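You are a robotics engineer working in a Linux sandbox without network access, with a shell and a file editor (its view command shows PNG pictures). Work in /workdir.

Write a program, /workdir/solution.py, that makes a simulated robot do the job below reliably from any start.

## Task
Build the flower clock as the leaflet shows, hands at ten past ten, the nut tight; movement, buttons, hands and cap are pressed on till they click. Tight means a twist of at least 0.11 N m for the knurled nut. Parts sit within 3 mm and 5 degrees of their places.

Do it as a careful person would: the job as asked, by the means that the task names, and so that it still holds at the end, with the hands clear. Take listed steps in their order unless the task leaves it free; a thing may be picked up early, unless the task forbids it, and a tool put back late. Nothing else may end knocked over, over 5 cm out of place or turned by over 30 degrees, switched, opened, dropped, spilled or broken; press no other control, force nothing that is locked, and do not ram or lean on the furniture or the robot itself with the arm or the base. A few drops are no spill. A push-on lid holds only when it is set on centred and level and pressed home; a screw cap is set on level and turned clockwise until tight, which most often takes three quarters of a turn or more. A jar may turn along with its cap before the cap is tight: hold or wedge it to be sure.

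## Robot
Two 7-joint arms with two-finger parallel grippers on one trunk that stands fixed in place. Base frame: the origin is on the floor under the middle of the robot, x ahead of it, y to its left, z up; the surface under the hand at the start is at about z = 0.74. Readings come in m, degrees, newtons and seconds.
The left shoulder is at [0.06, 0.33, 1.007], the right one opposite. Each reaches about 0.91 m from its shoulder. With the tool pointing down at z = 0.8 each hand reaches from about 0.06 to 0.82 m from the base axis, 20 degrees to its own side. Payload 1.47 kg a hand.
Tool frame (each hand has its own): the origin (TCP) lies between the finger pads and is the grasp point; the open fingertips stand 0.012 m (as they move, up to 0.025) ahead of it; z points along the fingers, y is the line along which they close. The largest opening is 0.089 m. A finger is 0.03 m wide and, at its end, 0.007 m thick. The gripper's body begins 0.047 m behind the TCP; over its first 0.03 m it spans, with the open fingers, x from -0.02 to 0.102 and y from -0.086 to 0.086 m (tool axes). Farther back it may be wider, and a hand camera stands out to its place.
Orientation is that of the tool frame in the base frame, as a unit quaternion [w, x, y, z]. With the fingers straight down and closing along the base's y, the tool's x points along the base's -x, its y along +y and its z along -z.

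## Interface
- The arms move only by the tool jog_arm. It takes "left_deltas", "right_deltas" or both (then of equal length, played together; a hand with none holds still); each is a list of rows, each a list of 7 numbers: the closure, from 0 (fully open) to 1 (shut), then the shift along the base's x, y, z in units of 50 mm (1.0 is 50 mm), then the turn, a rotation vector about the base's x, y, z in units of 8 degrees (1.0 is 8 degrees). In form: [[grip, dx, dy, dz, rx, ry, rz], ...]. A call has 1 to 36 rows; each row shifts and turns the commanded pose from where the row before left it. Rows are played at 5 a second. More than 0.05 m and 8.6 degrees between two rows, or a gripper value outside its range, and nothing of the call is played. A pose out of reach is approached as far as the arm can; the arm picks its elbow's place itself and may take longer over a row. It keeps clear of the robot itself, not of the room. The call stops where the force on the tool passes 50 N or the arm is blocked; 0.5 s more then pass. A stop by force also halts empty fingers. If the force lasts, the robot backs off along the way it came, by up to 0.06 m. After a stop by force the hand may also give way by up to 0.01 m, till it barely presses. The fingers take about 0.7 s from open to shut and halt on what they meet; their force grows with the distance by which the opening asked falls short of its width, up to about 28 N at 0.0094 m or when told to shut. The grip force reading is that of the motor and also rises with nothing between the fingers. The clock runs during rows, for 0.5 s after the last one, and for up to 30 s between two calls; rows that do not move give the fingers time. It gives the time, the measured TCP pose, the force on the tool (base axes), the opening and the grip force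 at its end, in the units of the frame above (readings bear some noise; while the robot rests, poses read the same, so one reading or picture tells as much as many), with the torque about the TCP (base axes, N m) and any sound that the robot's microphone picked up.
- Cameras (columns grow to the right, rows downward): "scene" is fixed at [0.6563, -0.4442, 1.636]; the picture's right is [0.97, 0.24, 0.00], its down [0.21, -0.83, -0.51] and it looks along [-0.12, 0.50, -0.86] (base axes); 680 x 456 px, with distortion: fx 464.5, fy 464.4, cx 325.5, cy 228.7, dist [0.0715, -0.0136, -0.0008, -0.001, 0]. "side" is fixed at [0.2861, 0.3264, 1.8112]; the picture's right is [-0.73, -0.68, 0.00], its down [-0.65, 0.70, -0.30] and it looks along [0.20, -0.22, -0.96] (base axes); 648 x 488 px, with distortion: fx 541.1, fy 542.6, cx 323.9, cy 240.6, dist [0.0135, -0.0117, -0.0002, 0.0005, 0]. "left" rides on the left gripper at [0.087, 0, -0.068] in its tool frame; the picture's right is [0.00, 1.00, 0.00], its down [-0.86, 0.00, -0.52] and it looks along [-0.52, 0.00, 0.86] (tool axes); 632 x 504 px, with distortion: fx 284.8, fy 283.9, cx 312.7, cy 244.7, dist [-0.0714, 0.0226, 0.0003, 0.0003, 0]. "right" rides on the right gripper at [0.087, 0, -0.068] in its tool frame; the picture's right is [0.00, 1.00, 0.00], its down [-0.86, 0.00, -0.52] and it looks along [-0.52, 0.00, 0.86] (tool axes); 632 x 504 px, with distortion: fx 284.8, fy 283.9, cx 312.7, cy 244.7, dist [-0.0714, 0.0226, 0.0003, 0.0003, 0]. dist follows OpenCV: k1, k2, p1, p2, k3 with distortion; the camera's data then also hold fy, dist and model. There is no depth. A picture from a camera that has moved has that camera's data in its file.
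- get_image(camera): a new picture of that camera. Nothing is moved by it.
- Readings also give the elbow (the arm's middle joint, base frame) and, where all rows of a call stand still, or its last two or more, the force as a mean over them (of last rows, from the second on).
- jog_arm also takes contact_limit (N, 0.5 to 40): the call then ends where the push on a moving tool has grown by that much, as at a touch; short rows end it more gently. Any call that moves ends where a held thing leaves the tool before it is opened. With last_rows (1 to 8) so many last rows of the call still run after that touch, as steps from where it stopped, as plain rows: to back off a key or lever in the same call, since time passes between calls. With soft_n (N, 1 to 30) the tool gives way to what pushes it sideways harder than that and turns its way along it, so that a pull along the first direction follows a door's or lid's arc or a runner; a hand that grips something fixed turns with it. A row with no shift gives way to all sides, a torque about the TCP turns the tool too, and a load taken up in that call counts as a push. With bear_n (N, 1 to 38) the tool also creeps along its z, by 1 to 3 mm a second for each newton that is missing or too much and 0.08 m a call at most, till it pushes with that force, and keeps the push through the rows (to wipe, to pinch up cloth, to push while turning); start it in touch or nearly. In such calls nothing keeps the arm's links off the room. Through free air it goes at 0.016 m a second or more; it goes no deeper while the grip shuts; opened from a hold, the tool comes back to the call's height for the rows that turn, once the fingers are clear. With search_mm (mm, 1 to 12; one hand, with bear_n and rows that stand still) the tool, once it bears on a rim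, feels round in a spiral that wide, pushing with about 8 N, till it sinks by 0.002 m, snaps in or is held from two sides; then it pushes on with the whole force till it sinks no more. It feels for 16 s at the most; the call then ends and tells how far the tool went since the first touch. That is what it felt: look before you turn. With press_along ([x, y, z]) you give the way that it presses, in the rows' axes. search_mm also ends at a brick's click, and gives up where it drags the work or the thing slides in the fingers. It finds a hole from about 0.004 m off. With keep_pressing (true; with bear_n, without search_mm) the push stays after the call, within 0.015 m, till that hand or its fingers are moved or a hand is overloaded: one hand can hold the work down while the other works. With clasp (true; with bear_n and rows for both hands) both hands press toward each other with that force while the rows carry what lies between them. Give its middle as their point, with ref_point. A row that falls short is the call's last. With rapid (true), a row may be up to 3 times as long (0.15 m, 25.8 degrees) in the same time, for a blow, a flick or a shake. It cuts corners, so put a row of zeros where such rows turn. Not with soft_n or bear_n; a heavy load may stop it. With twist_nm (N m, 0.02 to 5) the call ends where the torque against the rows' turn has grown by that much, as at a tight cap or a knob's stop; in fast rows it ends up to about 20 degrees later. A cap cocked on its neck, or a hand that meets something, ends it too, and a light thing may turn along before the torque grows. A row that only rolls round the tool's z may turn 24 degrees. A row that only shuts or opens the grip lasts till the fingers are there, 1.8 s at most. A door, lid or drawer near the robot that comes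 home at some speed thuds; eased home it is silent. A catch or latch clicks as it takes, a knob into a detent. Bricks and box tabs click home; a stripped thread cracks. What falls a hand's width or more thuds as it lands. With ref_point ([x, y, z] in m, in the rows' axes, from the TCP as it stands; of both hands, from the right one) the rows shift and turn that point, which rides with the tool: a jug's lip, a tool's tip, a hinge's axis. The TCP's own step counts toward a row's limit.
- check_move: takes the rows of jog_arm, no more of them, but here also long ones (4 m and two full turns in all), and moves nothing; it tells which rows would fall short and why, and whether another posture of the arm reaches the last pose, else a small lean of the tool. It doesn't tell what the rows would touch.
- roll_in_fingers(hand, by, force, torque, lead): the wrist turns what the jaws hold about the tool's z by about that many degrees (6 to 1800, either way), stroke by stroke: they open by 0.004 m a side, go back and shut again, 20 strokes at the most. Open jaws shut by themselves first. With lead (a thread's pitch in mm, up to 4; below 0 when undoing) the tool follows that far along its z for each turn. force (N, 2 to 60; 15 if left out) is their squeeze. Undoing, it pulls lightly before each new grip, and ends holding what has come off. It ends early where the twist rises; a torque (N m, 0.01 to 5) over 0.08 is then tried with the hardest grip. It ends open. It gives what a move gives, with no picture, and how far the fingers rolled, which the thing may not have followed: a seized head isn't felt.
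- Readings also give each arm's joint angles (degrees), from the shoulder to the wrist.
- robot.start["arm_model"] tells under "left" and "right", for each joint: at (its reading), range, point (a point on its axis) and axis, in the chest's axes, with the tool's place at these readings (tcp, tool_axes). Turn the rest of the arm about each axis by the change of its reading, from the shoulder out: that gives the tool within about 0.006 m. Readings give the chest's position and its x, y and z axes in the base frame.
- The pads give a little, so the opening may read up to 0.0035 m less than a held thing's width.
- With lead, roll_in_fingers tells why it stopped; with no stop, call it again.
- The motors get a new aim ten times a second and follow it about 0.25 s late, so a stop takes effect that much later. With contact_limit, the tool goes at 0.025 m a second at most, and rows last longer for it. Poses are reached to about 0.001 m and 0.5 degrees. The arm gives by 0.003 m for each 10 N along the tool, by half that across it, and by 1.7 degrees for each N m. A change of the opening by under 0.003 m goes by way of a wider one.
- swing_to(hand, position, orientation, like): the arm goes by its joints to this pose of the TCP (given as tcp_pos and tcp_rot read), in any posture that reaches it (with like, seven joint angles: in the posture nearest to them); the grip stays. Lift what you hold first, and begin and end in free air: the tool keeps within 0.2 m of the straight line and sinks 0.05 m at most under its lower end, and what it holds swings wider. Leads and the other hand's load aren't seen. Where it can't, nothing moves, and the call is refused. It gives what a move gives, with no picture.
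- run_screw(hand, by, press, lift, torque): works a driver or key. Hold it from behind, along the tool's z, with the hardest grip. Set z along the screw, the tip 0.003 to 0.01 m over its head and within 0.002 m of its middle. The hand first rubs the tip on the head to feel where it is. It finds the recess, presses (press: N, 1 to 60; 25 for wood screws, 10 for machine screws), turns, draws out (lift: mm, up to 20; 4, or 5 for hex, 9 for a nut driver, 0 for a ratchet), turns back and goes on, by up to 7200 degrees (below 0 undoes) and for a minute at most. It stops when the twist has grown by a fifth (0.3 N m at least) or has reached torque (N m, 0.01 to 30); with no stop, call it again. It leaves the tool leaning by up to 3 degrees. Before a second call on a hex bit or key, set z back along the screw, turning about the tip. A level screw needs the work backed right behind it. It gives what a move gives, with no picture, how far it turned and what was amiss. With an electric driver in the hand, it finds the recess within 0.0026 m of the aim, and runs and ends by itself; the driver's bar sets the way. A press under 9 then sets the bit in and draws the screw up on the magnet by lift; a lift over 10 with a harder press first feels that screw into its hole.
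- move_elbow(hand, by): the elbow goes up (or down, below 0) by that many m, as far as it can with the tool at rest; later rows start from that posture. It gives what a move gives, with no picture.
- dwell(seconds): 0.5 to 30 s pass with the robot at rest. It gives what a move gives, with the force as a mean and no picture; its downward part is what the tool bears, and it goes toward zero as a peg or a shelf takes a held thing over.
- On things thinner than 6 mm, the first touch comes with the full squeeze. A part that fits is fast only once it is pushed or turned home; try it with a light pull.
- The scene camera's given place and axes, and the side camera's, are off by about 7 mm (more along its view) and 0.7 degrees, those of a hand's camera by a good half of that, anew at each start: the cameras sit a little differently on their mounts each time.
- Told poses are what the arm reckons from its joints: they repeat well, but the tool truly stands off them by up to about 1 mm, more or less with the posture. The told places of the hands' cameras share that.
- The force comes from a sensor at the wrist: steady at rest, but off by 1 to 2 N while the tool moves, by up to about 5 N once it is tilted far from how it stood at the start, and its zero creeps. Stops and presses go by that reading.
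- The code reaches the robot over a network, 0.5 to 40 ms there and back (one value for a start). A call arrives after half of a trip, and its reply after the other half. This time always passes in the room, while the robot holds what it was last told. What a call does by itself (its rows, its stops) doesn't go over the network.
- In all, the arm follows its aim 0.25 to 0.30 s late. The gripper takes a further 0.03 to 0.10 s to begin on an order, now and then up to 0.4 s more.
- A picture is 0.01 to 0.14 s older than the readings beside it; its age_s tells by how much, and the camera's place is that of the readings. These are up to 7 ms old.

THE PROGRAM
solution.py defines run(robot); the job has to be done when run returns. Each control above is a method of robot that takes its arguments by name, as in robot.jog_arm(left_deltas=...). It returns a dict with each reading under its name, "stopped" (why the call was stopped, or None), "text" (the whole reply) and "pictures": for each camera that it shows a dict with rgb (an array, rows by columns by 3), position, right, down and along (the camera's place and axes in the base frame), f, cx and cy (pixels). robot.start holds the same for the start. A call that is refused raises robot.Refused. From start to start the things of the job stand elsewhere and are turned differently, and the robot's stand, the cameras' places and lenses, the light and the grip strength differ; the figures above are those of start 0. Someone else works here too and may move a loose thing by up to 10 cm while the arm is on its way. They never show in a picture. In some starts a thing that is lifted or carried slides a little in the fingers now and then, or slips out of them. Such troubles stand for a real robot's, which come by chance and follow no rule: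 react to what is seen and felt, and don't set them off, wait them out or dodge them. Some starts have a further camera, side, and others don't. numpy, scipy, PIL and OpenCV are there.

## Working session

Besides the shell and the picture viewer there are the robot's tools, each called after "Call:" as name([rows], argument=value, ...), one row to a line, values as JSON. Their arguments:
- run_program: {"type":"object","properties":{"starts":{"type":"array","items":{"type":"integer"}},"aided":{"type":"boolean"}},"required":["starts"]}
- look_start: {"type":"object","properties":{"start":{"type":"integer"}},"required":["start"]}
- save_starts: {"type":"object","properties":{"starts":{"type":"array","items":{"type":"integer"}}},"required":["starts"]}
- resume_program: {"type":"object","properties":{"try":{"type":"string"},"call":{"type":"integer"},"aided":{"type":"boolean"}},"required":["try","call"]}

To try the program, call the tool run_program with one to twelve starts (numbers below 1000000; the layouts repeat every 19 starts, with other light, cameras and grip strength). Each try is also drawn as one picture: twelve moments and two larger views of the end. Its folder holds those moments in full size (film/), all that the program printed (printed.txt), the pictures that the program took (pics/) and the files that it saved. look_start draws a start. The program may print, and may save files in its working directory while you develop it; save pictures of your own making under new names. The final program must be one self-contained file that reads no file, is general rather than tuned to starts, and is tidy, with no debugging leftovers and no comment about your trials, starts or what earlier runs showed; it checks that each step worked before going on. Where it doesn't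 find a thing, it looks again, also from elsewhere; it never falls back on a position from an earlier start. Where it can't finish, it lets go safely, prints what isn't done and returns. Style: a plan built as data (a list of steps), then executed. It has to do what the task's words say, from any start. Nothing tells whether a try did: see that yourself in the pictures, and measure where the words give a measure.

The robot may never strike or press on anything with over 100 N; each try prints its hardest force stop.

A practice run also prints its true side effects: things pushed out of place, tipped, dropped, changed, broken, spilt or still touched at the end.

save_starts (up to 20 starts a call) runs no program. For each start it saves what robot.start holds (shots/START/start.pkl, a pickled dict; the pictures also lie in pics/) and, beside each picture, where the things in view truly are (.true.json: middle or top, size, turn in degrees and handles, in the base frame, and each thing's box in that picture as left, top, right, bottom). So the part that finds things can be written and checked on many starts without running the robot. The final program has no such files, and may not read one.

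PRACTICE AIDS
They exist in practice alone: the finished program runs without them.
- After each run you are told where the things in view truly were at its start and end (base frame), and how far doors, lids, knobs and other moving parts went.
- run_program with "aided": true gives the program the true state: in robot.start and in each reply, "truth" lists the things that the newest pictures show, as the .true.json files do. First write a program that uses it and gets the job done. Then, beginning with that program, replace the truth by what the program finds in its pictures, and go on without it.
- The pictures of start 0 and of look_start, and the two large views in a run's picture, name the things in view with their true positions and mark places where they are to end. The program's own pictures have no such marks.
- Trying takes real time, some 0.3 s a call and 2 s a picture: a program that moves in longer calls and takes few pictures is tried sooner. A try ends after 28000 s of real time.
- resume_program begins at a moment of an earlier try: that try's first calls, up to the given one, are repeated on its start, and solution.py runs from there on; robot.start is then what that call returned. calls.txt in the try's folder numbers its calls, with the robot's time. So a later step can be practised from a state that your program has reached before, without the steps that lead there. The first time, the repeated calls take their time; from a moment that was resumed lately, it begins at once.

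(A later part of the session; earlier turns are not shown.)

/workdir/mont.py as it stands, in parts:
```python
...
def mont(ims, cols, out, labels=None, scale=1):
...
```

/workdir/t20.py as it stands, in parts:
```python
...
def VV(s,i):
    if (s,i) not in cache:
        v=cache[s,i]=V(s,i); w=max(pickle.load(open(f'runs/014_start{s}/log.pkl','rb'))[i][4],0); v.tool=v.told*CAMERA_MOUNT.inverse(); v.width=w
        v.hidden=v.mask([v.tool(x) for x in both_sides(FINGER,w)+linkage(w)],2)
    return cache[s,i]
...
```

```bash
cd /workdir && cat src/e_scene.py t27.py lab.py dev.py
```

```text
# ---------------------------------------------------------------- the table and what lies on it

CELL = 2 * MM
MAP_X, MAP_Y = np.arange(0.15, 1.2, CELL), np.arange(-0.75, 0.85, CELL)
NOMINAL_MAT_HEIGHT = 0.749
LEAFLET_SLOPE, LEAFLET_HEIGHT = 1.7, 0.28
FOUND = 0.5


def cells(points):
    """Rows and columns of the map's cells under points."""
    index = np.round((np.asarray(points)[..., :2] - (MAP_X[0], MAP_Y[0])) / CELL).astype(int)
    return np.clip(index[..., 0], 0, len(MAP_X) - 1), np.clip(index[..., 1], 0, len(MAP_Y) - 1)


def stamp(heights, solids):
    """The height map raised to the tops of the solids."""
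    heights = heights.copy()
    for solid in solids:
        row, column = cells(solid)
        patch = heights[row.min():row.max() + 1, column.min():column.max() + 1]
        corners = np.c_[column - column.min(), row - row.min()].astype(np.int32)
        np.maximum(patch, cv2.fillConvexPoly(np.zeros_like(patch), cv2.convexHull(corners), solid[:, 2].max()), patch)
    return heights


def from_above(view, mask, z):
    """A mask of the picture laid onto the map at height z, and the cells that the picture shows."""
    pixels = view.project(np.dstack([*np.meshgrid(MAP_X, MAP_Y, indexing="ij"), np.full((len(MAP_X), len(MAP_Y)), z)]))
    seen = view.shows(pixels)
    return seen & (sample(mask, pixels, cv2.INTER_NEAREST) > 0), seen


def disc(size):
    return cv2.getStructuringElement(cv2.MORPH_ELLIPSE, (size, size))


@dataclass(eq=False)
class Thing:
    """A part as it was last seen. score tells how well it matched, scale from how near it was seen."""
    kind: Kind
    pose: Pose
    score: float = 1.0
    scale: float = 0.0

    @property
    def middle(self):
        return self.pose(UP * self.kind.height / 2)

    @property
    def solids(self):
        return [self.pose(solid) for solid in self.kind.shape]


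def paint_share(view, paint, pose, hidden=None):
    """How much of its paint a part shows at a pose: the least share among the patches in view."""
    shares = []
    for points, colours in paint:
        pixels = view.project(pose(points))
        column, row = np.round(pixels[view.shows(pixels, hidden)]).astype(int).T
        if len(row) > 3:
            shares.append(view.coloured(colours)[row, column].mean())
    return min(shares, default=0.0)


def judge(view, kind, fit, behind=()):
    """The thing that a fit stands for; one that shows its underside is turned over."""
    pose, share = fit.pose, paint_share(view, kind.paint, fit.pose)
    if kind in BUTTONS:
        underside = [(ring(r, kind.height / MM), kind.underside) for r in (5.5, 10)]
        if paint_share(view, underside, pose) > max(share, 0.5):
            share = paint_share(view, underside, pose)
            pose = pose * Pose(UP * kind.height, turn((180, 0, 0)))
    scale = view.scale(pose.p)
    in_view = min(1.0, fit.count / (0.45 * np.pi * kind.radius * scale))
    return Thing(kind, pose, fit.support * min(1.0, 0.25 + share) * np.sqrt(in_view), scale)


def fit_level(view, kind, guesses, doubt, behind=(), height_doubt=1 * MM):
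    """The best match for a level part within doubt of one of the guesses."""
    guess = roughly(view, kind.shape, guesses, int(min(doubt * view.scale(guesses[0].p), 24)) + 1, behind)[0]
    spread = [3 * MM, 3 * MM, height_doubt, 0.01, 0.01, 0.01 if kind.round else 5]
    reaches = (8, 6, 4, 3, 2, 1.5) if kind.radius > 20 * MM else (3, 2, 1.5)
    return judge(view, kind, Fit([view], kind.shape, guess, spread, behind=behind, reaches=reaches))


def fit_tumbled(view, kind, pixel, level, behind):
    """The best match, around a pixel, for a round part that leans, or lies on its side, at a level."""
    guesses = []
    for tilt, yaw in [(tilt, yaw) for tilt in (25, 47, 69, 90, 115) for yaw in range(0, 360, 24)]:
        R = turn(UP * yaw) @ turn((0, tilt, 0))
        height = kind.radius * np.sin(np.radians(tilt)) + kind.height / 2 * abs(R[2, 2])
        middle = view.on_plane(pixel, UP * (level + height))
        if R[:, 2] @ (view.camera.p - middle) > 0:
            guesses.append(Pose(middle - R[:, 2] * kind.height / 2, R))
    radius = int(4 * MM * view.scale(guesses[0].p))
    shifted = sorted((roughly(view, kind.shape, [guess], radius, behind) for guess in guesses), key=lambda s: -s[1])
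    fits = [Fit([view], kind.shape, pose, [3 * MM, 3 * MM, 2 * MM, 12, 12, 0.01], pose.R if False else np.eye(3), behind, (3, 2, 1.5))
            for pose, _ in shifted[:4]]
    return max((judge(view, kind, fit) for fit in fits), key=lambda thing: thing.score)


class Scene:
    """The board, the tall things behind it, and the parts as they were last seen."""

    def __init__(self):
        self.things = []
        self.board = None
        self.fixed = None

    def locate_board(self, views):
        green = np.zeros((len(MAP_X), len(MAP_Y)), np.uint8)
        for view in views:
            green |= from_above(view, view.coloured("mat"), NOMINAL_MAT_HEIGHT)[0]
        _, labels, stats, _ = cv2.connectedComponentsWithStats(cv2.morphologyEx(green, cv2.MORPH_OPEN, disc(5)))
        if len(stats) < 2:
            return False
        mat = np.argwhere(labels == 1 + stats[1:, cv2.CC_STAT_AREA].argmax()).astype(np.float32)
        middle, size, angle = cv2.minAreaRect(mat)
        guess = Pose.level((*(np.array(middle) * CELL + (MAP_X[0], MAP_Y[0])), NOMINAL_MAT_HEIGHT),
                           (angle + (90 if size[0] > size[1] else 0) + 90) % 180 - 90)
        fit = Fit(views, [RAIL[1::2], MAT], guess, [10 * MM, 10 * MM, 5 * MM, 0.01, 0.01, 2],
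                  reaches=(12, 8, 6, 4, 3, 2))
        self.board = fit.pose
        table = np.full(green.shape, self.board.p[2] - BOARD_THICKNESS, np.float32)
        self.fixed = stamp(table + self.tall_things(views), [self.board(solid) for solid in [MAT] + FIXTURES])
        return fit.support > 0.3

    def tall_things(self, views):
        """Heights over the table of the leaflet and whatever else stands behind the board.

        They are paler and warmer than the table, and are taken to rise like the leaflet from their front edge.
        """
        free = np.zeros((len(MAP_X), len(MAP_Y)), bool)
        x, y = np.meshgrid(MAP_X - self.board.p[0], MAP_Y - self.board.p[1], indexing="ij")
        behind_rail = x * self.board.R[0, 0] + y * self.board.R[1, 0] > RAIL[:, 0].max()
        for view in views:
            pale = view.coloured("cream glare") & ~view.mask([self.board(RAIL), self.board(MAT)], 2)
            pale, seen = from_above(view, pale, self.board.p[2] - BOARD_THICKNESS)
            pale = cv2.morphologyEx((pale & behind_rail).astype(np.uint8), cv2.MORPH_CLOSE, disc(3))
            solid = np.zeros_like(pale)
            for outline in cv2.findContours(cv2.morphologyEx(pale, cv2.MORPH_OPEN, disc(5)), cv2.RETR_EXTERNAL,
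                                            cv2.CHAIN_APPROX_SIMPLE)[0]:
                if cv2.contourArea(outline) * CELL ** 2 > (35 * MM) ** 2:
                    cv2.fillPoly(solid, [outline], 1)
            solid = cv2.morphologyEx(solid | (~seen & behind_rail).astype(np.uint8), cv2.MORPH_CLOSE, disc(13))
            free |= solid == 0
        tall = cv2.morphologyEx((behind_rail & ~free).astype(np.uint8), cv2.MORPH_OPEN, disc(7))
        return np.minimum(np.cumsum(tall, axis=0) * tall * CELL * LEAFLET_SLOPE, LEAFLET_HEIGHT).astype(np.float32)

    def heights(self, without=None):
        return stamp(self.fixed, [solid for thing in self.things if thing is not without for solid in thing.solids])

    def known(self, kind):
        return sorted((thing for thing in self.things if thing.kind is kind), key=lambda thing: -thing.score)

    def levels(self, view, kind, pixel):
        """The heights at which a part whose mark shows at a pixel could rest."""
        mat = self.board.p[2]
        if kind in (DIAL, CASE):
            return [mat + DIAL_ON_STAND if kind is DIAL else mat]
        found = []
        for level in (mat - BOARD_THICKNESS, mat, mat + 8 * MM, mat + 17 * MM):
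            around = view.on_plane(pixel, UP * (level + kind.mark_at[2])) + np.vstack([ring(r, 0) for r in (0, 5, 10)])
            if np.any(abs(self.fixed[cells(around)] - level) < 0.5 * MM):
                found.append(level)
        for thing, level, reach in [(t, t.pose.p[2], 95 * MM) for t in self.known(DIAL)] + [
                (t, t.pose.p[2] + 8 * MM, 70 * MM) for t in self.known(CASE) if kind is not DIAL]:
            if flat(view.on_plane(pixel, UP * (level + kind.mark_at[2])) - thing.pose.p) < reach:
                return [level]
        return found

    def spots(self, view, kind, hidden, near, radius):
        """The middles of those patches of a part's mark colour that have about the right size."""
        mask = cv2.morphologyEx(view.coloured(kind.mark) & ~hidden, cv2.MORPH_CLOSE, disc(3))
        if kind.mark in ("dark", "brown", "green", "wood"):
            mask = cv2.morphologyEx(mask, cv2.MORPH_OPEN, disc(3))
        for x, y, w, h, area in cv2.connectedComponentsWithStats(mask)[2][1:]:
            if area < 14:
                continue
            pixel = (x + (w - 1) / 2, y + (h - 1) / 2)
            point = view.on_plane(pixel, self.board.p + UP * kind.mark_at[2])
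            size = kind.mark_size * view.scale(point)
            in_front = 0 < (point - view.camera.p) @ view.camera.R[:, 2] < 0.55
            if in_front and 0.45 < max(w, h) / size < 2.2 and (near is None or flat(point - near) < radius):
                yield pixel, area / size ** 2

    def match(self, view, kind, pixel, level, behind):
        mark = view.on_plane(pixel, UP * (level + kind.mark_at[2]))
        guesses = [Pose.level(mark, yaw) * Pose(-np.array(kind.mark_at)) for yaw in range(0, 1 if kind.round else 360, 8)]
        if kind is CASE:
            guesses = [Pose.level(roughly(view, kind.shape[4:6], guesses[:1], 24)[0].p, guess.yaw) for guess in guesses[:1]]
            guesses = [Pose.level(guesses[0].p, yaw) for yaw in range(0, 360, 4)]
        shares = [paint_share(view, kind.paint, guess) + 0.2 * paint_share(view, kind.paint[:1], guess) for guess in guesses]
        if not kind.round and max(shares) < 0.3:
            return Thing(kind, guesses[0], 0.0)
        return fit_level(view, kind, [guesses[i] for i in np.argsort(shares)[::-1][:5]], 7 * MM, behind)

    def detect(self, view, kinds=KINDS, near=None, radius=0.0):
        """The parts that a picture shows, near a point or anywhere."""
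        found, unclear = [], []
        for kind in kinds:
            large = [thing for thing in found + self.things if thing.kind.radius > max(kind.radius, 20 * MM)
                     and thing.kind is not kind]
            behind = [solid for thing in large for solid in thing.solids] + [self.board(RAIL)]
            for pixel, fill in self.spots(view, kind, view.hidden | view.mask(behind, 2), near, radius):
                levels = self.levels(view, kind, pixel)
                matches = [self.match(view, kind, pixel, level, behind) for level in levels]
                found += [thing for thing in matches if thing.score > FOUND]
                if kind in BUTTONS and levels and fill > 0.2:
                    unclear.append((kind, pixel, levels[-1], behind))
        for kind, pixel, level, behind in unclear:
            spot = view.on_plane(pixel, UP * (level + kind.height))
            if not any(flat(thing.middle - spot) < 12 * MM and thing.score > 0.75 for thing in found):
                found.append(fit_tumbled(view, kind, pixel, level, behind))
        best = []
        for thing in sorted(found, key=lambda thing: -thing.score):
            if thing.score > FOUND and not any(same_place(thing, other) for other in best):
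                best.append(thing)
        return best

    def note(self, things):
        """Enters what was seen; of two things in one place, the one that was seen better stays."""
        for thing in things:
            rivals = [other for other in self.things if same_place(thing, other)]
            if all(thing.score ** 2 * thing.scale > other.score ** 2 * other.scale for other in rivals):
                self.things = [other for other in self.things if other not in rivals] + [thing]


def same_place(a, b):
    return np.linalg.norm(a.middle - b.middle) < 0.8 * min(a.kind.radius + b.kind.radius, 25 * MM)
from t20 import *
def survey(s):
    sc=Scene(); vs=[VV(s,i) for i in (0,1,2,3,5,7)]; t=time.time(); ok=sc.locate_board(vs); t1=time.time()-t
    for v in vs: sc.note(sc.detect(v,[DIAL,CASE]))
    for v in vs: sc.note(sc.detect(v,KINDS[2:]))
    return sc,vs,ok,t1,time.time()-t-t1
def report(s,sc):
    c=dial_xy(s)-[.01,.3]; T=[(t['name'].replace('flower ','').replace('clock ','').replace('knurled ',''),np.array(t['centre'])-(heading(t['yaw']+90)*.006 if 'movem' in t['name'] else 0),t.get('tilt',0)) for t in truth(s)]+[('case',np.r_[c,0],0),('hour hand',np.r_[c+[.07,-.275],0],0),('minute hand',np.r_[c+[.121,-.275],0],0)]
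    used=set(); out=[]; lo=1
    for n,p,ti in T:
        m=[t for t in sc.things if t.kind.name==n and flat(t.middle-p)<.008]
        if not m: out.append(f'MISS {n}{p[:2].round(3)}t{ti:.0f}'); continue
        used.add(m[0]); lo=min(lo,m[0].score)
        if abs(m[0].pose.tilt-ti)>10 or m[0].score<.65 or flat(m[0].middle-p)>.004: out.append(f'{n} t{ti:.0f}/{m[0].pose.tilt:.0f} s{m[0].score:.2f} e{flat(m[0].middle-p)*1000:.0f}')
    out+=[f'+{t.kind.name}{t.middle.round(3)}s{t.score:.2f}t{t.pose.tilt:.0f}' for t in sc.things if t not in used]
    return ' | '.join(out)
if __name__=='__main__':
  ims=[]
  for s in (1,2,3,4,5,6,7,8,10,11,12):
    sc,vs,ok,t1,t2=survey(s)
    print(s,ok,((sc.board.p-[*(dial_xy(s)-[0,.3]),.749])*1000).round(1),round(sc.board.yaw,1),f'{t1:.1f}s {t2:.1f}s',report(s,sc))
    H=sc.heights(); ims.append(cv2.applyColorMap((np.clip((H-.74)/.28,0,1)**.5*255).astype(np.uint8),cv2.COLORMAP_TURBO)[::-1,::-1,::-1][40:470,100:720].copy())
  mont(ims,4,'v/m.png',scale=.75)
"""dev helpers on top of the src modules"""
import sys,glob,json,pickle,time,os
sys.path.insert(0,'/workdir')
for _f in sorted(glob.glob('/workdir/src/[a-y]_*.py')): exec(compile(open(_f).read(),_f,'exec'))
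from geo import load_cam
from mont import mont
np.set_printoptions(precision=4,suppress=True,linewidth=200)
def fixpose(f): return Pose(f[:3],turn(f[3:]))
def pics14(s): return sorted(x for x in glob.glob(f'/workdir/runs/014_start{s}/pics/*.png') if '/000_' not in x)
def truth(s): 
    T={}
    for f in glob.glob(f'/workdir/shots/{s}/pics/*.true.json'):
        for t in json.load(open(f))['things']: T[(t['name'],tuple(t['centre']))]=t
    return list(T.values())
def dial_xy(s): return np.array([t for t in truth(s) if 'dial' in t['name']][0]['centre'][:2])
def draw(v,solids,size=500,pad=10,behind=(),box=None):
    P,uv,n=v.outline(solids,behind)
    if len(uv)==0: return np.zeros((50,50,3),np.uint8)
    lo=np.maximum(uv.min(0)-pad,0).astype(int); hi=np.minimum(uv.max(0)+pad,v.rgb.shape[1::-1]).astype(int)
    if box is not None: lo,hi=np.array(box[:2]),np.array(box[2:])
    k=size/max(hi-lo)
    im=cv2.resize(v.rgb[lo[1]:hi[1],lo[0]:hi[0]],None,fx=k,fy=k,interpolation=cv2.INTER_CUBIC)
    if im.mean()<90: im=(255*(im/255.)**.6).astype(np.uint8)
    for p in uv: cv2.circle(im,tuple(((p-lo+.5)*k-.5).round().astype(int).tolist()),1 if k>3 else 0,(255,0,0),-1)
    return im
def ortho(v,pose,z,half,res,c=(0,0)):
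    n=int(2*half/res); g=(np.arange(n)-(n-1)/2)*res
    X=c[0]-g[:,None]+0*g[None]; Y=c[1]-g[None]+0*g[:,None]
    return sample(v.rgb,v.project(pose(np.dstack([X,Y,np.full_like(X,z)]))),cv2.INTER_CUBIC)
def grid(im,half,res,step=.01,c=(0,0)):
    im=im.copy(); n=im.shape[0]
    for k in np.arange(-20,21):
        for ax in (0,1):
            i=int(round((n-1)/2-(k*step-c[ax])/res))
            if 0<=i<n:
                if ax==0: im[i,::4]=(255,0,0) if k==0 else (0,0,255)
                else: im[::4,i]=(255,0,0) if k==0 else (0,0,255)
    return im
import numpy as np, pickle, os
from scipy.spatial.transform import Rotation as Rot
DOWN=np.array([[-1.,0,0],[0,1,0],[0,0,-1]])
def Rz(a): return Rot.from_euler('z',a,degrees=True).as_matrix()
def Ry(a): return Rot.from_euler('y',a,degrees=True).as_matrix()
def Rx(a): return Rot.from_euler('x',a,degrees=True).as_matrix()
def q2R(q): return Rot.from_quat([q[1],q[2],q[3],q[0]]).as_matrix()
class Dev:
    def __init__(s,robot):
        s.r=robot; s.last=robot.start; s.grip={'left':0.,'right':0.}; s.n=0
    def pos(s,h): return np.array(s.last[h+'_tcp_pos'])
    def rot(s,h): return q2R(s.last[h+'_tcp_rot'])
    def rows(s,h,p,R=None,g=None,step=0.04,astep=7):
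        g=s.grip[h] if g is None else g
        d=np.array(p)-s.pos(h)
        w=np.zeros(3) if R is None else Rot.from_matrix(R@s.rot(h).T).as_rotvec(degrees=True)
        n=int(max(1,np.ceil(np.linalg.norm(d)/step),np.ceil(np.linalg.norm(w)/astep)))
        return [[g,*(d/n/0.05),*(w/n/8)]]*n
    def jog(s,h,rows,**k):
        s.grip[h]=rows[-1][0]
        for i in range(0,len(rows),36):
            s.last=s.r.jog_arm(**{h+'_deltas':[[float(x) for x in r] for r in rows[i:i+36]]},**k)
            if s.last['stopped']: break
        return s.last
    def go(s,h,p,R=None,g=None,step=0.04,astep=7,**k):
        return s.jog(h,s.rows(h,p,R,g,step,astep),**k)
    def setgrip(s,h,g): return s.jog(h,[[g,0,0,0,0,0,0]])
    def show(s,h,tag=''):
        L=s.last
        print(tag,h,'t',L['time'],'pos',L[h+'_tcp_pos'],'rot',L[h+'_tcp_rot'],'F',L[h+'_wrist_force'],'T',L[h+'_ft_torque'],'w',L[h+'_gripper_width'],'gf',L[h+'_grasp_force'],'q',L[h+'_joint angles'],'stop',L['stopped'])
    def pic(s,c):
        r=s.r.get_image(camera=c); return r['pictures'][c]
    def campos(s,campos,R):
        return np.array(campos)-R@np.array([0.087,0,-0.068])
    def extra(s):
        L=s.last
        return [l for l in L['text'].split('\n') if not l.startswith(('left_','right_','time','chest','left joints','right joints'))]
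    def br(s,h,tag):
        L=s.last
        print(f"{tag:12s} t{L['time']:.0f}",np.round(np.array(L[h+'_tcp_pos'])*1000,1).tolist(),'F',L[h+'_wrist_force'],'T',L[h+'_ft_torque'],'w',round(L[h+'_gripper_width']*1000,1),'gf',L[h+'_grasp_force'],'q7',L[h+'_joint angles'][6],[x[:130] for x in s.extra()] or '')
    def still(s,h,n=2): return [[s.grip[h],0,0,0,0,0,0]]*n
    def fine(s,h,p,R,n=2):
        for i in range(n):
            s.jog(h,s.rows(h,p,R,step=0.015)+s.still(h))
    def width(s,h,w): s.setgrip(h,float(np.clip(1-w/0.0888,0,1)))
    def turn_to(s,h,p,y0,y1):
        n=int(np.ceil(abs(y1-y0)/90)); p0=s.pos(h)
        for k in range(1,n+1): s.go(h,p0+(np.array(p)-p0)*k/n,Rz(y0+(y1-y0)*k/n)@DOWN)
def tip(w):
    a=np.arcsin((.035465-(.0888-w)/2)/.055); return .012+.055*np.cos(a)-.042039
```

```bash
cd /workdir && cat t14.py t20.py t24.py | head -90; cat shots/0/pics/*scene*.true.json | head -c 3000; ls runs
```

```text
from dims import *
C=pickle.load(open('v/corr14.pkl','rb'))
def V(s,i):
    h='left' if i in(0,2,4,6,8,9) else 'right'
    return oldmask(View(load_cam(pics14(s)[i]),fixpose(C.get((s,h),np.zeros(6)))))
if __name__=='__main__':
    ims=[]
    for s in (1,2,5,6,7,10,11,12):
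        v=V(s,5); ims.append(v.rgb[:420])
    mont(ims,3,'v/m.png')
from t14 import *
import inspect
def dflt(f): return {k:p.default for k,p in inspect.signature(f).parameters.items()}
def mov(a=28,h=14.5,tx=40,tw=8,t0=1,t1=12,r0=3.9,h0=31,r1=2.3,h1=39,r2=1.6,h2=44.5,r3=1,h3=50):
    return [lathe([(r3,h2),(r3,h3)],count=16),lathe([(r2,h1),(r2,h2)],count=16),lathe([(r1,h0),(r1,h1)],count=16),lathe([(r0,h),(r0,h0)],count=16),box((-a,a),(-a,a),(h,)),box((a,tx),(-tw,tw),(t0,t1)),box((-a,a),(-a,a),(0,h))]
def but(R=12,h=10,f=1,f0=.3): return [lathe([(R-f0,0),(R,f0),(R,h-f),(R-.3*f,h-.3*f),(R-f,h)],count=36)]
def nut(R=12.4,h=8,r=4.06): return [lathe([(r,h)],count=24),lathe([(R,0),(R,h)],count=36)]
def wash(R=12,h=2,r=4.3): return [lathe([(r,h)],count=24),lathe([(R,0),(R,h)],count=36)]
def hand(R=7,h=5,r=2,L=40,w=6.5,m=18,b=6,bw=1.5,z0=0,z1=1.5,e=.3):
    return [lathe([(r,h)],count=16),lathe([(R,0),(R,h)],count=32),np.array([(x,s*y,z) for x,y in((b,bw),(m,w),(L,e)) for s in(1,-1) for z in(z0,z1)])*MM]
def groups(name,shape,zoff,maxd,yaw=lambda t:0):
    G=[]
    for s in range(1,13):
        for t in truth(s):
            if name not in t['name'] or t.get('tilt',0)>2: continue
            y=yaw(t); p=np.array(t['centre'])-UP*zoff-(heading(y)*.006 if 'movem' in name else 0)
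            for idx in((0,2,4,6,8,9),(1,3,5,7,10,11,12,13,14)):
                if (s,'left' if idx[0]==0 else 'right') not in C: continue
                vs=[v for v in (VV(s,i) for i in idx) if np.linalg.norm(v.camera.p-p)<maxd and v.shows(v.project(p+circle(.014,count=8))).mean()>.7]
                if not vs: continue
                g,sc=roughly(vs[-1],shape,[Pose.level(p,y)],5); f=Fit(vs,shape,Pose.level((*g.p[:2],p[2]),y),[.002,.002,.0003,.05,.05,2])
                if f.support>.5: G.append((vs,Pose.level((*f.pose.p[:2],p[2]),f.pose.yaw)))
    print(name,len(G),sum(len(g[0]) for g in G)); return G
cache={}
def VV(s,i):
    if (s,i) not in cache:
        v=cache[s,i]=V(s,i); w=max(pickle.load(open(f'runs/014_start{s}/log.pkl','rb'))[i][4],0); v.tool=v.told*CAMERA_MOUNT.inverse(); v.width=w
        v.hidden=v.mask([v.tool(x) for x in both_sides(FINGER,w)+linkage(w)],2)
    return cache[s,i]
sp=[.002,.002,.0003,.05,.05,1]; ims=[]
def show(G,f,d,poses,ks):
    for k in ks: ims.append(draw(G[k][0][-1],[poses[k](x) for x in f(**d)],400))
if __name__=='__main__':
    G=groups('movement',mov(),.025,.34,lambda t:t['yaw']+90); d,P=refine(G,mov,dflt(mov),dict(a=.5,h=1,tx=1,tw=.5,t0=3,t1=2,r0=.3,h0=1,h3=1),sp); show(G,mov,d,P,(0,2))
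    G=groups('button',but(),.005,.25); d,P=refine(G[:40],but,dflt(but),dict(R=.5,h=.5,f=1,f0=.5),sp); show(G,but,d,P,(0,5))
    G=groups('knurled',nut(),.004,.25); d,P=refine(G,nut,dflt(nut),dict(R=.5,h=.5,r=.5),sp); show(G,nut,d,P,(0,))
    for n in('rubber','brass'):
        d0=dflt(wash); d0['R']=13 if n=='rubber' else 11
        G=groups(n,wash(**d0),.001,.24); d,P=refine(G,wash,d0,dict(R=.5,h=.5,r=.5),sp); show(G,wash,d,P,(0,))
    for x,d0 in((.067,dict(L=40,w=6.5,m=18,r=2.5)),(.12,dict(L=57,w=5.5,m=26,r=1.7))):
        d0={**dflt(hand),**d0}; G=[]
        for s in range(1,13):
            if s==9: continue
            c=dial_xy(s)-[.01,.3]; vs=[VV(s,14)]; g,sc=roughly(vs[0],hand(**d0),[Pose.level((c[0]+x,c[1]-.275,.757),-90)],8); G.append((vs,g))
        d,P=refine(G,hand,d0,dict(R=.5,h=.5,r=.5,L=1,w=1,m=3,bw=1,z0=1,z1=1),sp); show(G,hand,d,P,(2,)); print(np.array([np.r_[p.p[:2]-dial_xy(s)+[.01,.3],p.yaw] for p,s in zip(P,[1,2,3,4,5,6,7,8,10,11,12])]).mean(0))
    mont(ims,5,'v/m.png')
from t20 import *
def mk(f,w,k=Pose(),m=2):
    v=View(load_cam(f),k); v.tool=v.told*CAMERA_MOUNT.inverse(); v.width=w
    v.hidden=v.mask([v.tool(x) for x in both_sides(FINGER,w)+linkage(w)],m); return v
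if __name__=='__main__':
  K={}
  for f in sorted(glob.glob('runs/00[234]_start0/pics/*t.png')):
    if '/000_' in f: continue
    h='left' if 'left' in f else 'right'
    for shape,c,z,y in((DIAL,dial_xy(0),.7795,35),(CASE,dial_xy(0)-[.01,.3],.749,0)):
        v=mk(f,.0888,m=14)
        if np.linalg.norm(v.tool.p-[*c,z])>.16: continue
        g,sc=roughly(v,shape,[Pose.level((*c,z+dz),y) for dz in (-.006,-.002,.002,.006)],25)
        ft=Fit([v],shape,g,[.005]*3+[1,1,2],reaches=(8,6,4,3,2,1.5))
        k=camera_correction(v,ft.pose) if ft.support>.7 else None
        if k: print(f,ft.count,(k.p*1000).round(1),turn_of(k.R).round(2)); K.setdefault(h,[]).append(np.r_[k.p,turn_of(k.R)])
  print(np.load('v/x3.npy')[:6],np.load('v/x4.npy')[:6])
  pickle.dump({h:np.mean(x,0) for h,x in K.items()},open('v/corr0.pkl','wb'))
{"time_s": 0.0, "things": [{"name": "rubber washer", "centre": [0.432, 0.265, 0.758], "size": [0.026, 0.026, 0.002], "yaw": -90.0, "tilt": 0, "foot_top_z": [0.757, 0.759], "box": [303, 142, 313, 151]}, {"name": "brass washer", "centre": [0.492, 0.265, 0.758], "size": [0.022, 0.022, 0.002], "yaw": -90.0, "tilt": 0, "foot_top_z": [0.757, 0.759], "box": [328, 147, 337, 156]}, {"name": "clock dial", "centre": [0.552, 0.42, 0.774], "size": [0.19, 0.19, 0.017], "yaw": -55.0, "tilt": 0, "foot_top_z": [0.766, 0.783], "box": [332, 76, 408, 134]}, {"name": "clock movement", "centre": [0.658, -0.259, 0.774], "size": [0.056, 0.068, 0.05], "yaw": -93.0, "tilt": 0, "foot_top_z": [0.749, 0.799], "box": [330, 367, 372, 408]}, {"name": "knurled nut", "centre": [0.552, 0.265, 0.753], "size": [0.025, 0.025, 0.008], "yaw": -90.0, "tilt": 0, "foot_top_z": [0.749, 0.757], "box": [351, 152, 361, 163]}, {"name": "purple flower button", "centre": [0.674, -0.039, 0.754], "size": [0.024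, 0.024, 0.01], "yaw": -77.0, "tilt": 0, "foot_top_z": [0.749, 0.759], "box": [377, 275, 389, 288]}, {"name": "yellow flower button", "centre": [0.667, -0.097, 0.754], "size": [0.024, 0.024, 0.01], "yaw": 104.0, "tilt": 0, "foot_top_z": [0.749, 0.759], "box": [368, 300, 381, 313]}, {"name": "pink flower button", "centre": [0.394, 0.033, 0.754], "size": [0.024, 0.024, 0.01], "yaw": -69.0, "tilt": 0, "foot_top_z": [0.749, 0.759], "box": [258, 218, 269, 230]}, {"name": "blue flower button", "centre": [0.567, -0.044, 0.754], "size": [0.024, 0.024, 0.01], "yaw": -13.0, "tilt": 0, "foot_top_z": [0.749, 0.759], "box": [326, 266, 338, 278]}, {"name": "purple flower button", "centre": [0.46, -0.256, 0.754], "size": [0.024, 0.024, 0.01], "yaw": 133.0, "tilt": 0, "foot_top_z": [0.749, 0.759], "box": [242, 353, 256, 367]}, {"name": "yellow flower button", "centre": [0.531, -0.297, 0.754], "size": [0.024, 0.024, 0.01], "yaw": 160.0, "tilt": 0, "foot_top_z": [0.749, 0.759], "box": [272, 384, 286, 400]}, {"name": "pink flower button", "centre": [0.401, -0.023, 0.754], "size": [0.024, 0.024, 0.01], "yaw": 151.0, "tilt": 0, "foot_top_z": [0.749, 0.759], "box": [253, 240, 265, 252]}, {"name": "blue flower button", "centre": [0.623, -0.069, 0.754], "size": [0.024, 0.024, 0.01], "yaw": -20.0, "tilt": 0, "foot_top_z": [0.749, 0.759], "box": [350, 283, 362, 295]}, {"name": "purple flower button", "centre": [0.401, -0.199, 0.754], "size": [0.024, 0.024, 0.01], "yaw": -38.0, "tilt": 0, "foot_top_z": [0.749, 0.759], "box": [223, 317, 237, 331]}, {"name": "yellow flower button", "centre": [0.485, -0.186, 0.754], "size": [0.024, 0.024, 0.01], "yaw": 83.0, "tilt": 0, "foot_top_z": [0.749, 0.759], "box": [267, 321, 280, 335]}, {"name": "pink flower button", "centre": [0.576, -0.222, 0.754], "size":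 [0.024, 0.024, 0.01], "yaw": -10.0, "tilt": 0, "foot_top_z": [0.749, 0.759], "box": [308, 350, 321, 364]}]}002_start0
003_start0
004_start0
005_start0
006_start0
007_start0
008_start0
009_start0
010_start0
011_start0
012_start0
013_start0
014_start1
014_start10
014_start11
014_start12
014_start2
014_start3
014_start4
014_start5
014_start6
014_start7
014_start8
014_start9
```

View /workdir/v/m.png

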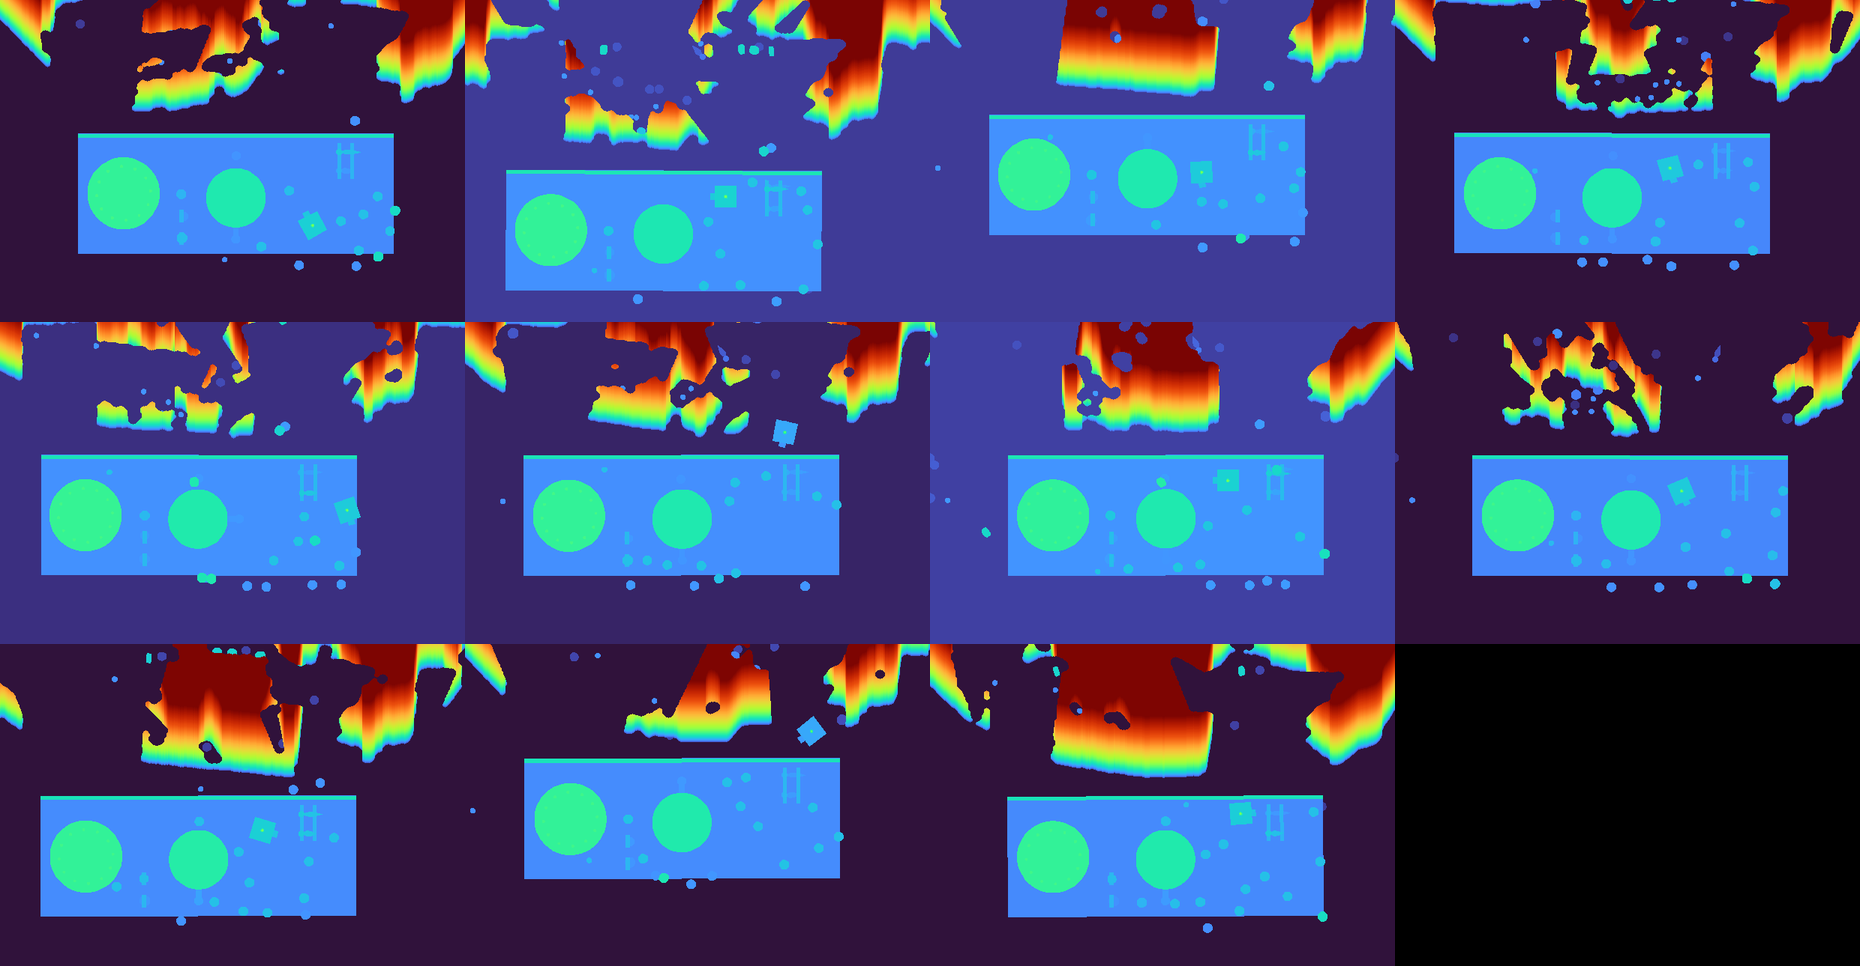

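View /workdir/start0/pics/000_scene.png

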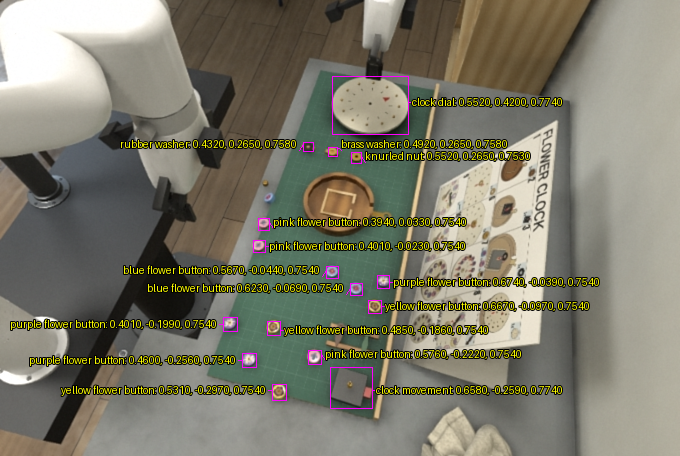

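```bash
cd /workdir && rm -f v/m.png && cat > t28.py <<'E'
from t20 import *
ims=[]
for s in (2,4,5,6,8,10):
    for i in (5,3):
        ims.append(VV(s,i).rgb[:330])
mont(ims,3,'v/m.png')
E
python t28.py
```

```text
(no output)
```

View /workdir/v/m.png

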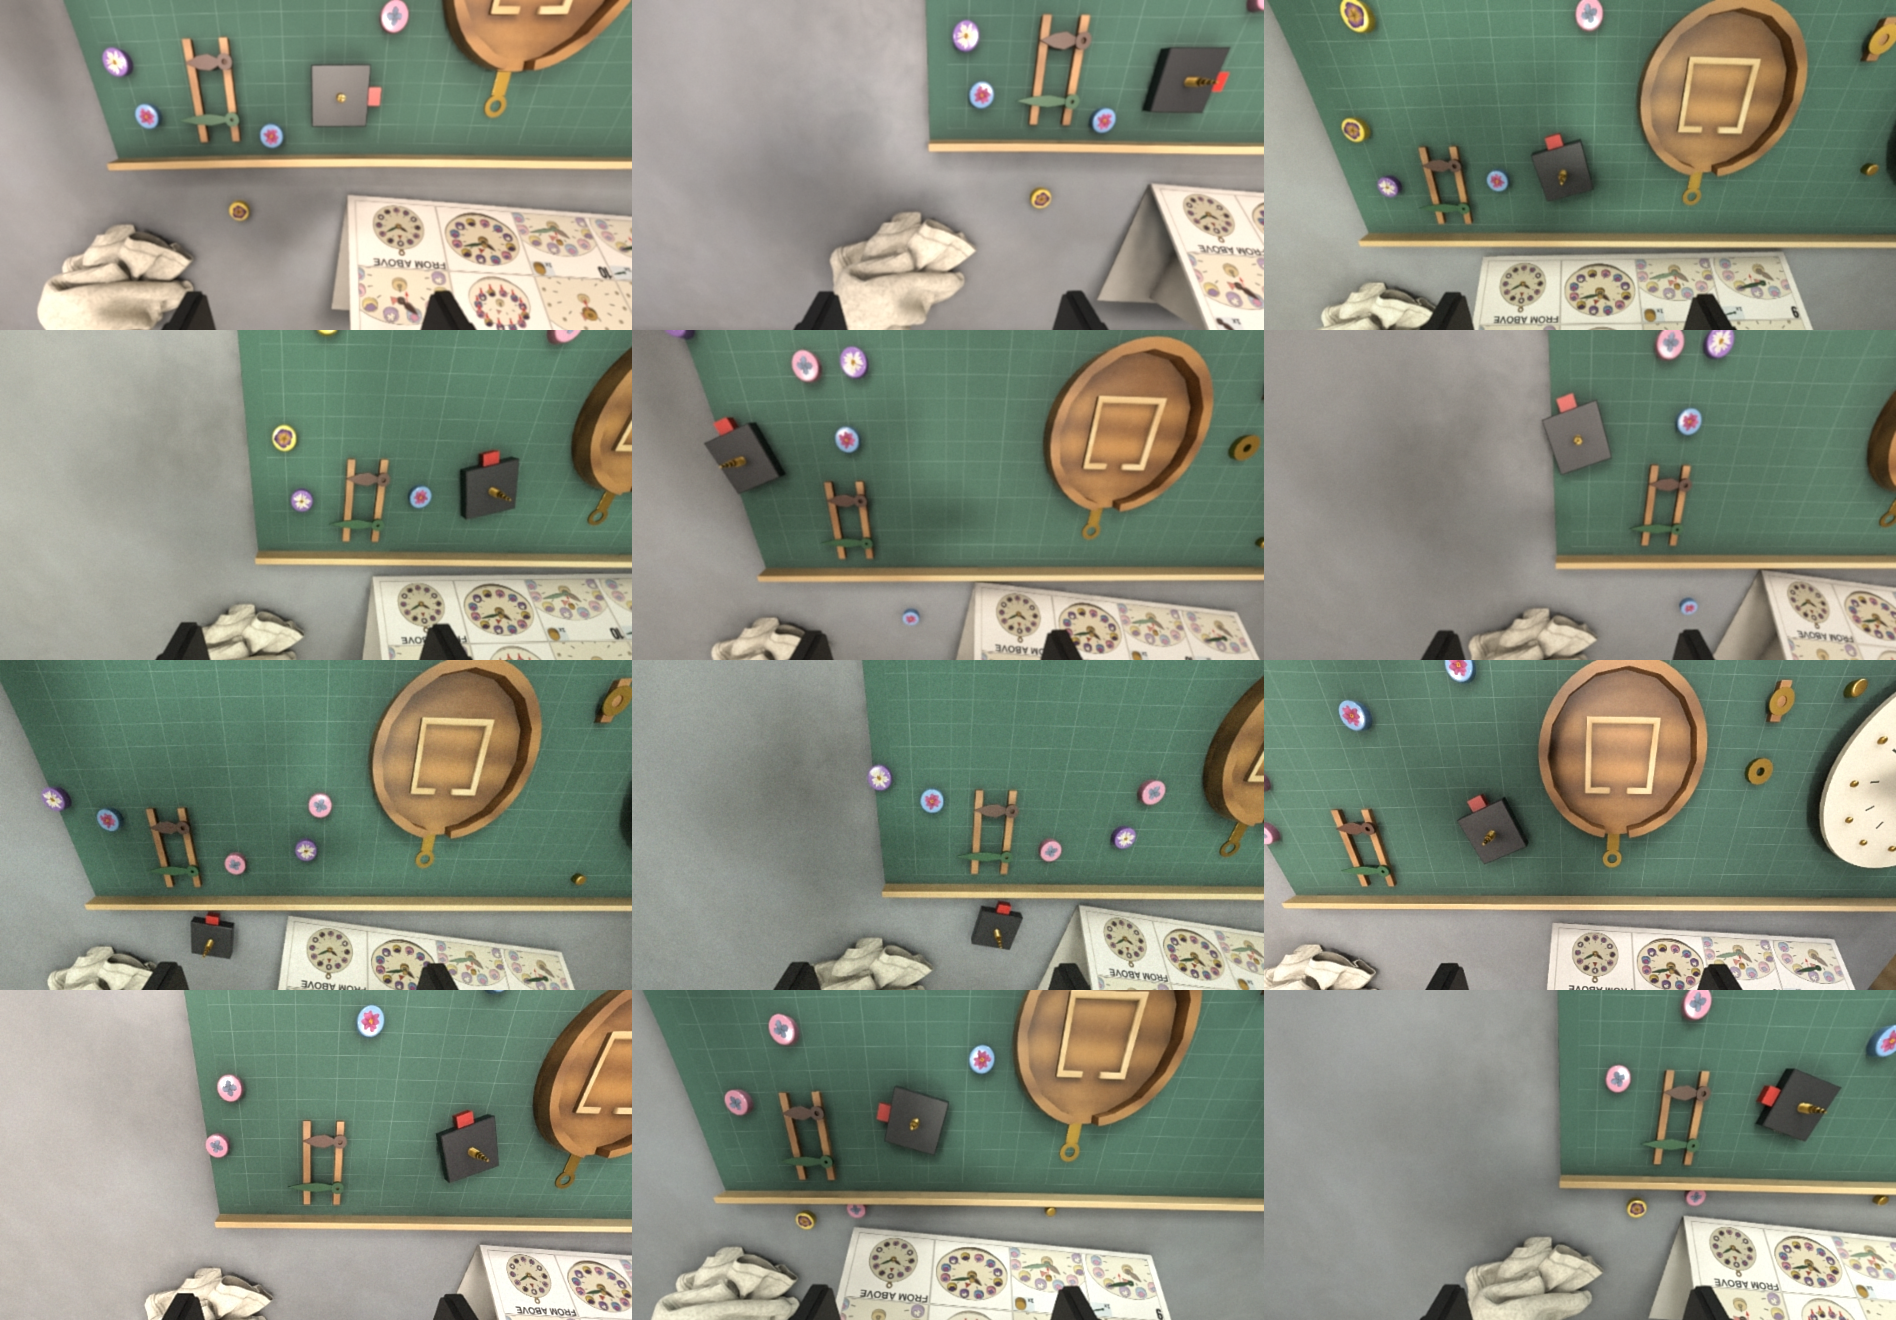

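```bash
cd /workdir && ls runs/010_start0 runs/011_start0; tail -n 32 runs/010_start0/printed.txt | cut -c1-230; echo; tail -n 30 runs/011_start0/printed.txt | cut -c1-230
```

```text
runs/010_start0:
calls.txt
film
film.png
pics
printed.txt
solution.py

runs/011_start0:
calls.txt
film
film.png
pics
printed.txt
solution.py
start        t176 [542.9, 122.2, 806.2] F [-0.3, -0.6, 3.7] T [-0.02, -0.01, -0.03] w 34.4 gf 0.5 q7 138.2 
shut         t178 [543.2, 123.1, 810.9] F [-0.7, 0.1, -0.2] T [0.0, 0.01, 0.02] w 23.1 gf 28.2 q7 137.3 
turn         t182 [542.6, 122.5, 811.0] F [0.0, -0.2, -0.6] T [0.03, 0.01, 0.0] w 23.1 gf 27.9 q7 -125.2 
39.301148414611816
shut         t188 [542.2, 122.7, 810.4] F [0.2, -0.3, 0.3] T [0.03, 0.02, 0.01] w 24.4 gf 27.8 q7 138.4 
turn         t193 [542.3, 122.7, 810.5] F [-0.3, -0.3, -0.5] T [0.05, -0.02, 0.0] w 23.1 gf 28.0 q7 -124.8 
86.84511137008667
shut         t199 [542.2, 121.5, 810.6] F [0.6, -0.5, 0.7] T [0.02, -0.04, 0.01] w 24.4 gf 28.2 q7 138.5 
turn         t203 [542.2, 121.4, 810.1] F [-0.3, -0.6, 0.0] T [0.01, -0.04, -0.01] w 23.1 gf 28.1 q7 -124.6 
123.75241446495056
shut         t209 [542.3, 122.1, 810.1] F [-1.6, -0.3, 0.4] T [-0.02, 0.04, 0.0] w 24.4 gf 27.8 q7 138.9 
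turn         t212 [543.2, 123.2, 810.2] F [0.0, -0.1, 0.1] T [0.04, 0.01, -0.04] w 23.1 gf 28.1 q7 -3.3 ['stopped in row 9 (left hand): the torque grew by the amount asked; the commanded pose is now the measured one']
150.8612630367279
shut         t215 [543.5, 123.2, 810.1] F [1.4, 0.1, 0.6] T [0.07, -0.07, 0.01] w 24.8 gf 28.4 q7 53.2 
bear         t218 [543.4, 123.0, 810.1] F [-1.5, 2.0, 6.7] T [0.11, 0.02, 0.02] w 24.8 gf 28.1 q7 53.2 
tighten      t219 [543.4, 122.8, 810.1] F [-2.2, 2.8, 9.1] T [0.07, 0.05, 0.05] w 24.8 gf 27.8 q7 46.2 
tighten      t220 [543.5, 122.3, 809.6] F [-1.3, 2.5, 7.7] T [0.04, 0.04, 0.03] w 24.4 gf 27.6 q7 38.9 
tighten      t222 [543.3, 122.3, 809.0] F [0.4, 0.6, 6.8] T [0.07, 0.0, -0.07] w 23.5 gf 28.5 q7 31.3 
tighten      t223 [543.4, 122.1, 808.7] F [-0.8, 1.0, 7.6] T [0.07, 0.06, 0.07] w 23.1 gf 27.8 q7 23.8 
tighten      t224 [543.4, 121.9, 808.5] F [-1.5, 1.1, 7.4] T [0.08, -0.05, 0.1] w 23.1 gf 27.5 q7 16.0 
tighten      t226 [543.2, 121.8, 808.5] F [-1.1, 1.4, 7.6] T [0.02, 0.06, 0.13] w 23.1 gf 28.1 q7 8.6 
tighten      t227 [543.2, 121.8, 808.5] F [-1.9, 1.1, 9.3] T [0.08, 0.09, 0.18] w 23.1 gf 28.1 q7 1.2 
tighten      t229 [543.0, 121.7, 808.4] F [-2.3, 1.5, 9.4] T [0.06, 0.0, 0.21] w 23.1 gf 28.4 q7 -6.1 

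ease         t254 [524.9, 52.5, 809.9] F [0.4, 0.4, -1.5] T [-0.05, -0.13, -0.02] w 23.5 gf 27.9 q7 30.1 
up           t256 [524.6, 52.9, 850.9] F [-0.1, -0.2, 0.4] T [0.02, -0.02, 0.0] w 30.4 gf 0.1 q7 31.2 
43.16729688644409
shut         t261 [623.1, -69.1, 777.4] F [-0.3, -0.1, 0.2] T [0.01, -0.06, 0.0] w 23.5 gf 27.9 q7 14.9 
touch        t267 [492.3, 173.6, 813.4] F [0.0, 0.0, 0.4] T [0.01, -0.03, 0.0] w 23.5 gf 28.2 q7 42.0 ["stopped in row 9 (right hand): the force on the tool changed by as much as was asked; the commanded pose now lies on the row's
push         t269 [492.4, 173.4, 813.2] F [-1.0, -0.7, 3.4] T [0.01, -0.06, -0.01] w 23.5 gf 27.9 q7 42.0 
push         t270 [492.6, 173.8, 813.1] F [-0.3, -0.6, 5.4] T [-0.02, -0.06, -0.01] w 23.5 gf 27.9 q7 42.0 
push         t272 [492.8, 173.9, 813.0] F [-0.8, -0.3, 7.9] T [-0.04, -0.01, 0.0] w 23.5 gf 28.2 q7 41.9 
push         t273 [493.6, 174.7, 812.8] F [-1.4, -1.0, 10.6] T [-0.06, 0.01, -0.01] w 23.5 gf 28.1 q7 41.9 
ease         t274 [493.6, 174.7, 812.9] F [0.3, 0.3, 7.6] T [-0.04, -0.04, -0.01] w 23.5 gf 27.9 q7 42.0 
up           t276 [492.1, 172.7, 846.6] F [-0.1, -0.1, -0.3] T [0.0, -0.04, 0.01] w 30.4 gf 0.2 q7 42.4 
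87.02386903762817
shut         t282 [673.8, -39.0, 777.9] F [-0.5, -0.1, 0.0] T [0.01, -0.09, 0.0] w 23.5 gf 28.0 q7 18.2 
touch        t288 [492.4, 74.1, 813.3] F [-0.4, -0.1, 0.8] T [0.04, -0.04, 0.01] w 23.5 gf 28.1 q7 35.0 ["stopped in row 8 (right hand): the force on the tool changed by as much as was asked; the commanded pose now lies on the row
push         t290 [492.5, 74.1, 813.2] F [0.2, 0.0, 3.1] T [-0.03, -0.04, 0.01] w 23.5 gf 28.1 q7 35.0 
push         t291 [493.0, 75.0, 813.1] F [-0.1, -0.3, 5.6] T [-0.04, -0.04, 0.0] w 23.5 gf 28.3 q7 35.0 
push         t292 [493.8, 75.2, 812.9] F [0.2, 0.1, 7.9] T [-0.02, -0.05, 0.0] w 23.5 gf 28.2 q7 34.8 
push         t294 [494.3, 75.7, 812.8] F [-0.9, -0.4, 9.9] T [-0.06, 0.0, 0.0] w 23.5 gf 27.9 q7 34.8 
ease         t294 [494.1, 75.7, 812.9] F [0.6, 0.4, 7.9] T [-0.01, -0.08, 0.0] w 23.5 gf 27.8 q7 34.8 
up           t297 [492.0, 74.0, 847.5] F [-0.3, 0.0, 0.0] T [0.0, -0.07, 0.0] w 30.4 gf 0.1 q7 35.6 
129.71026587486267
shut         t302 [666.9, -96.7, 778.0] F [-0.2, 0.1, 0.6] T [-0.04, -0.07, 0.01] w 23.5 gf 27.7 q7 12.7 
touch        t309 [469.1, 102.8, 814.1] F [-0.3, 0.2, 0.4] T [-0.01, -0.08, 0.0] w 23.5 gf 28.0 q7 39.1 ["stopped in row 8 (right hand): the force on the tool changed by as much as was asked; the commanded pose now lies on the row
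push         t310 [469.4, 103.1, 814.0] F [-1.0, -0.5, 3.3] T [-0.03, -0.08, 0.0] w 23.5 gf 28.0 q7 39.1 
push         t312 [470.1, 103.7, 813.7] F [-1.0, -1.0, 6.3] T [-0.08, -0.08, -0.01] w 23.5 gf 28.5 q7 39.2 
push         t313 [470.5, 104.0, 813.6] F [-1.6, -0.9, 8.6] T [-0.02, -0.08, 0.0] w 23.5 gf 27.7 q7 39.1 
push         t315 [470.9, 104.3, 813.6] F [-1.4, -1.2, 11.2] T [-0.06, -0.09, 0.0] w 23.5 gf 28.1 q7 39.2 
ease         t316 [471.0, 104.5, 813.7] F [-0.4, -0.4, 8.3] T [-0.01, -0.08, 0.0] w 23.5 gf 27.6 q7 39.2 
up           t318 [469.2, 102.8, 847.3] F [-0.6, -0.3, -0.1] T [0.04, -0.11, 0.0] w 30.4 gf 0.0 q7 39.9 
176.66739583015442
```

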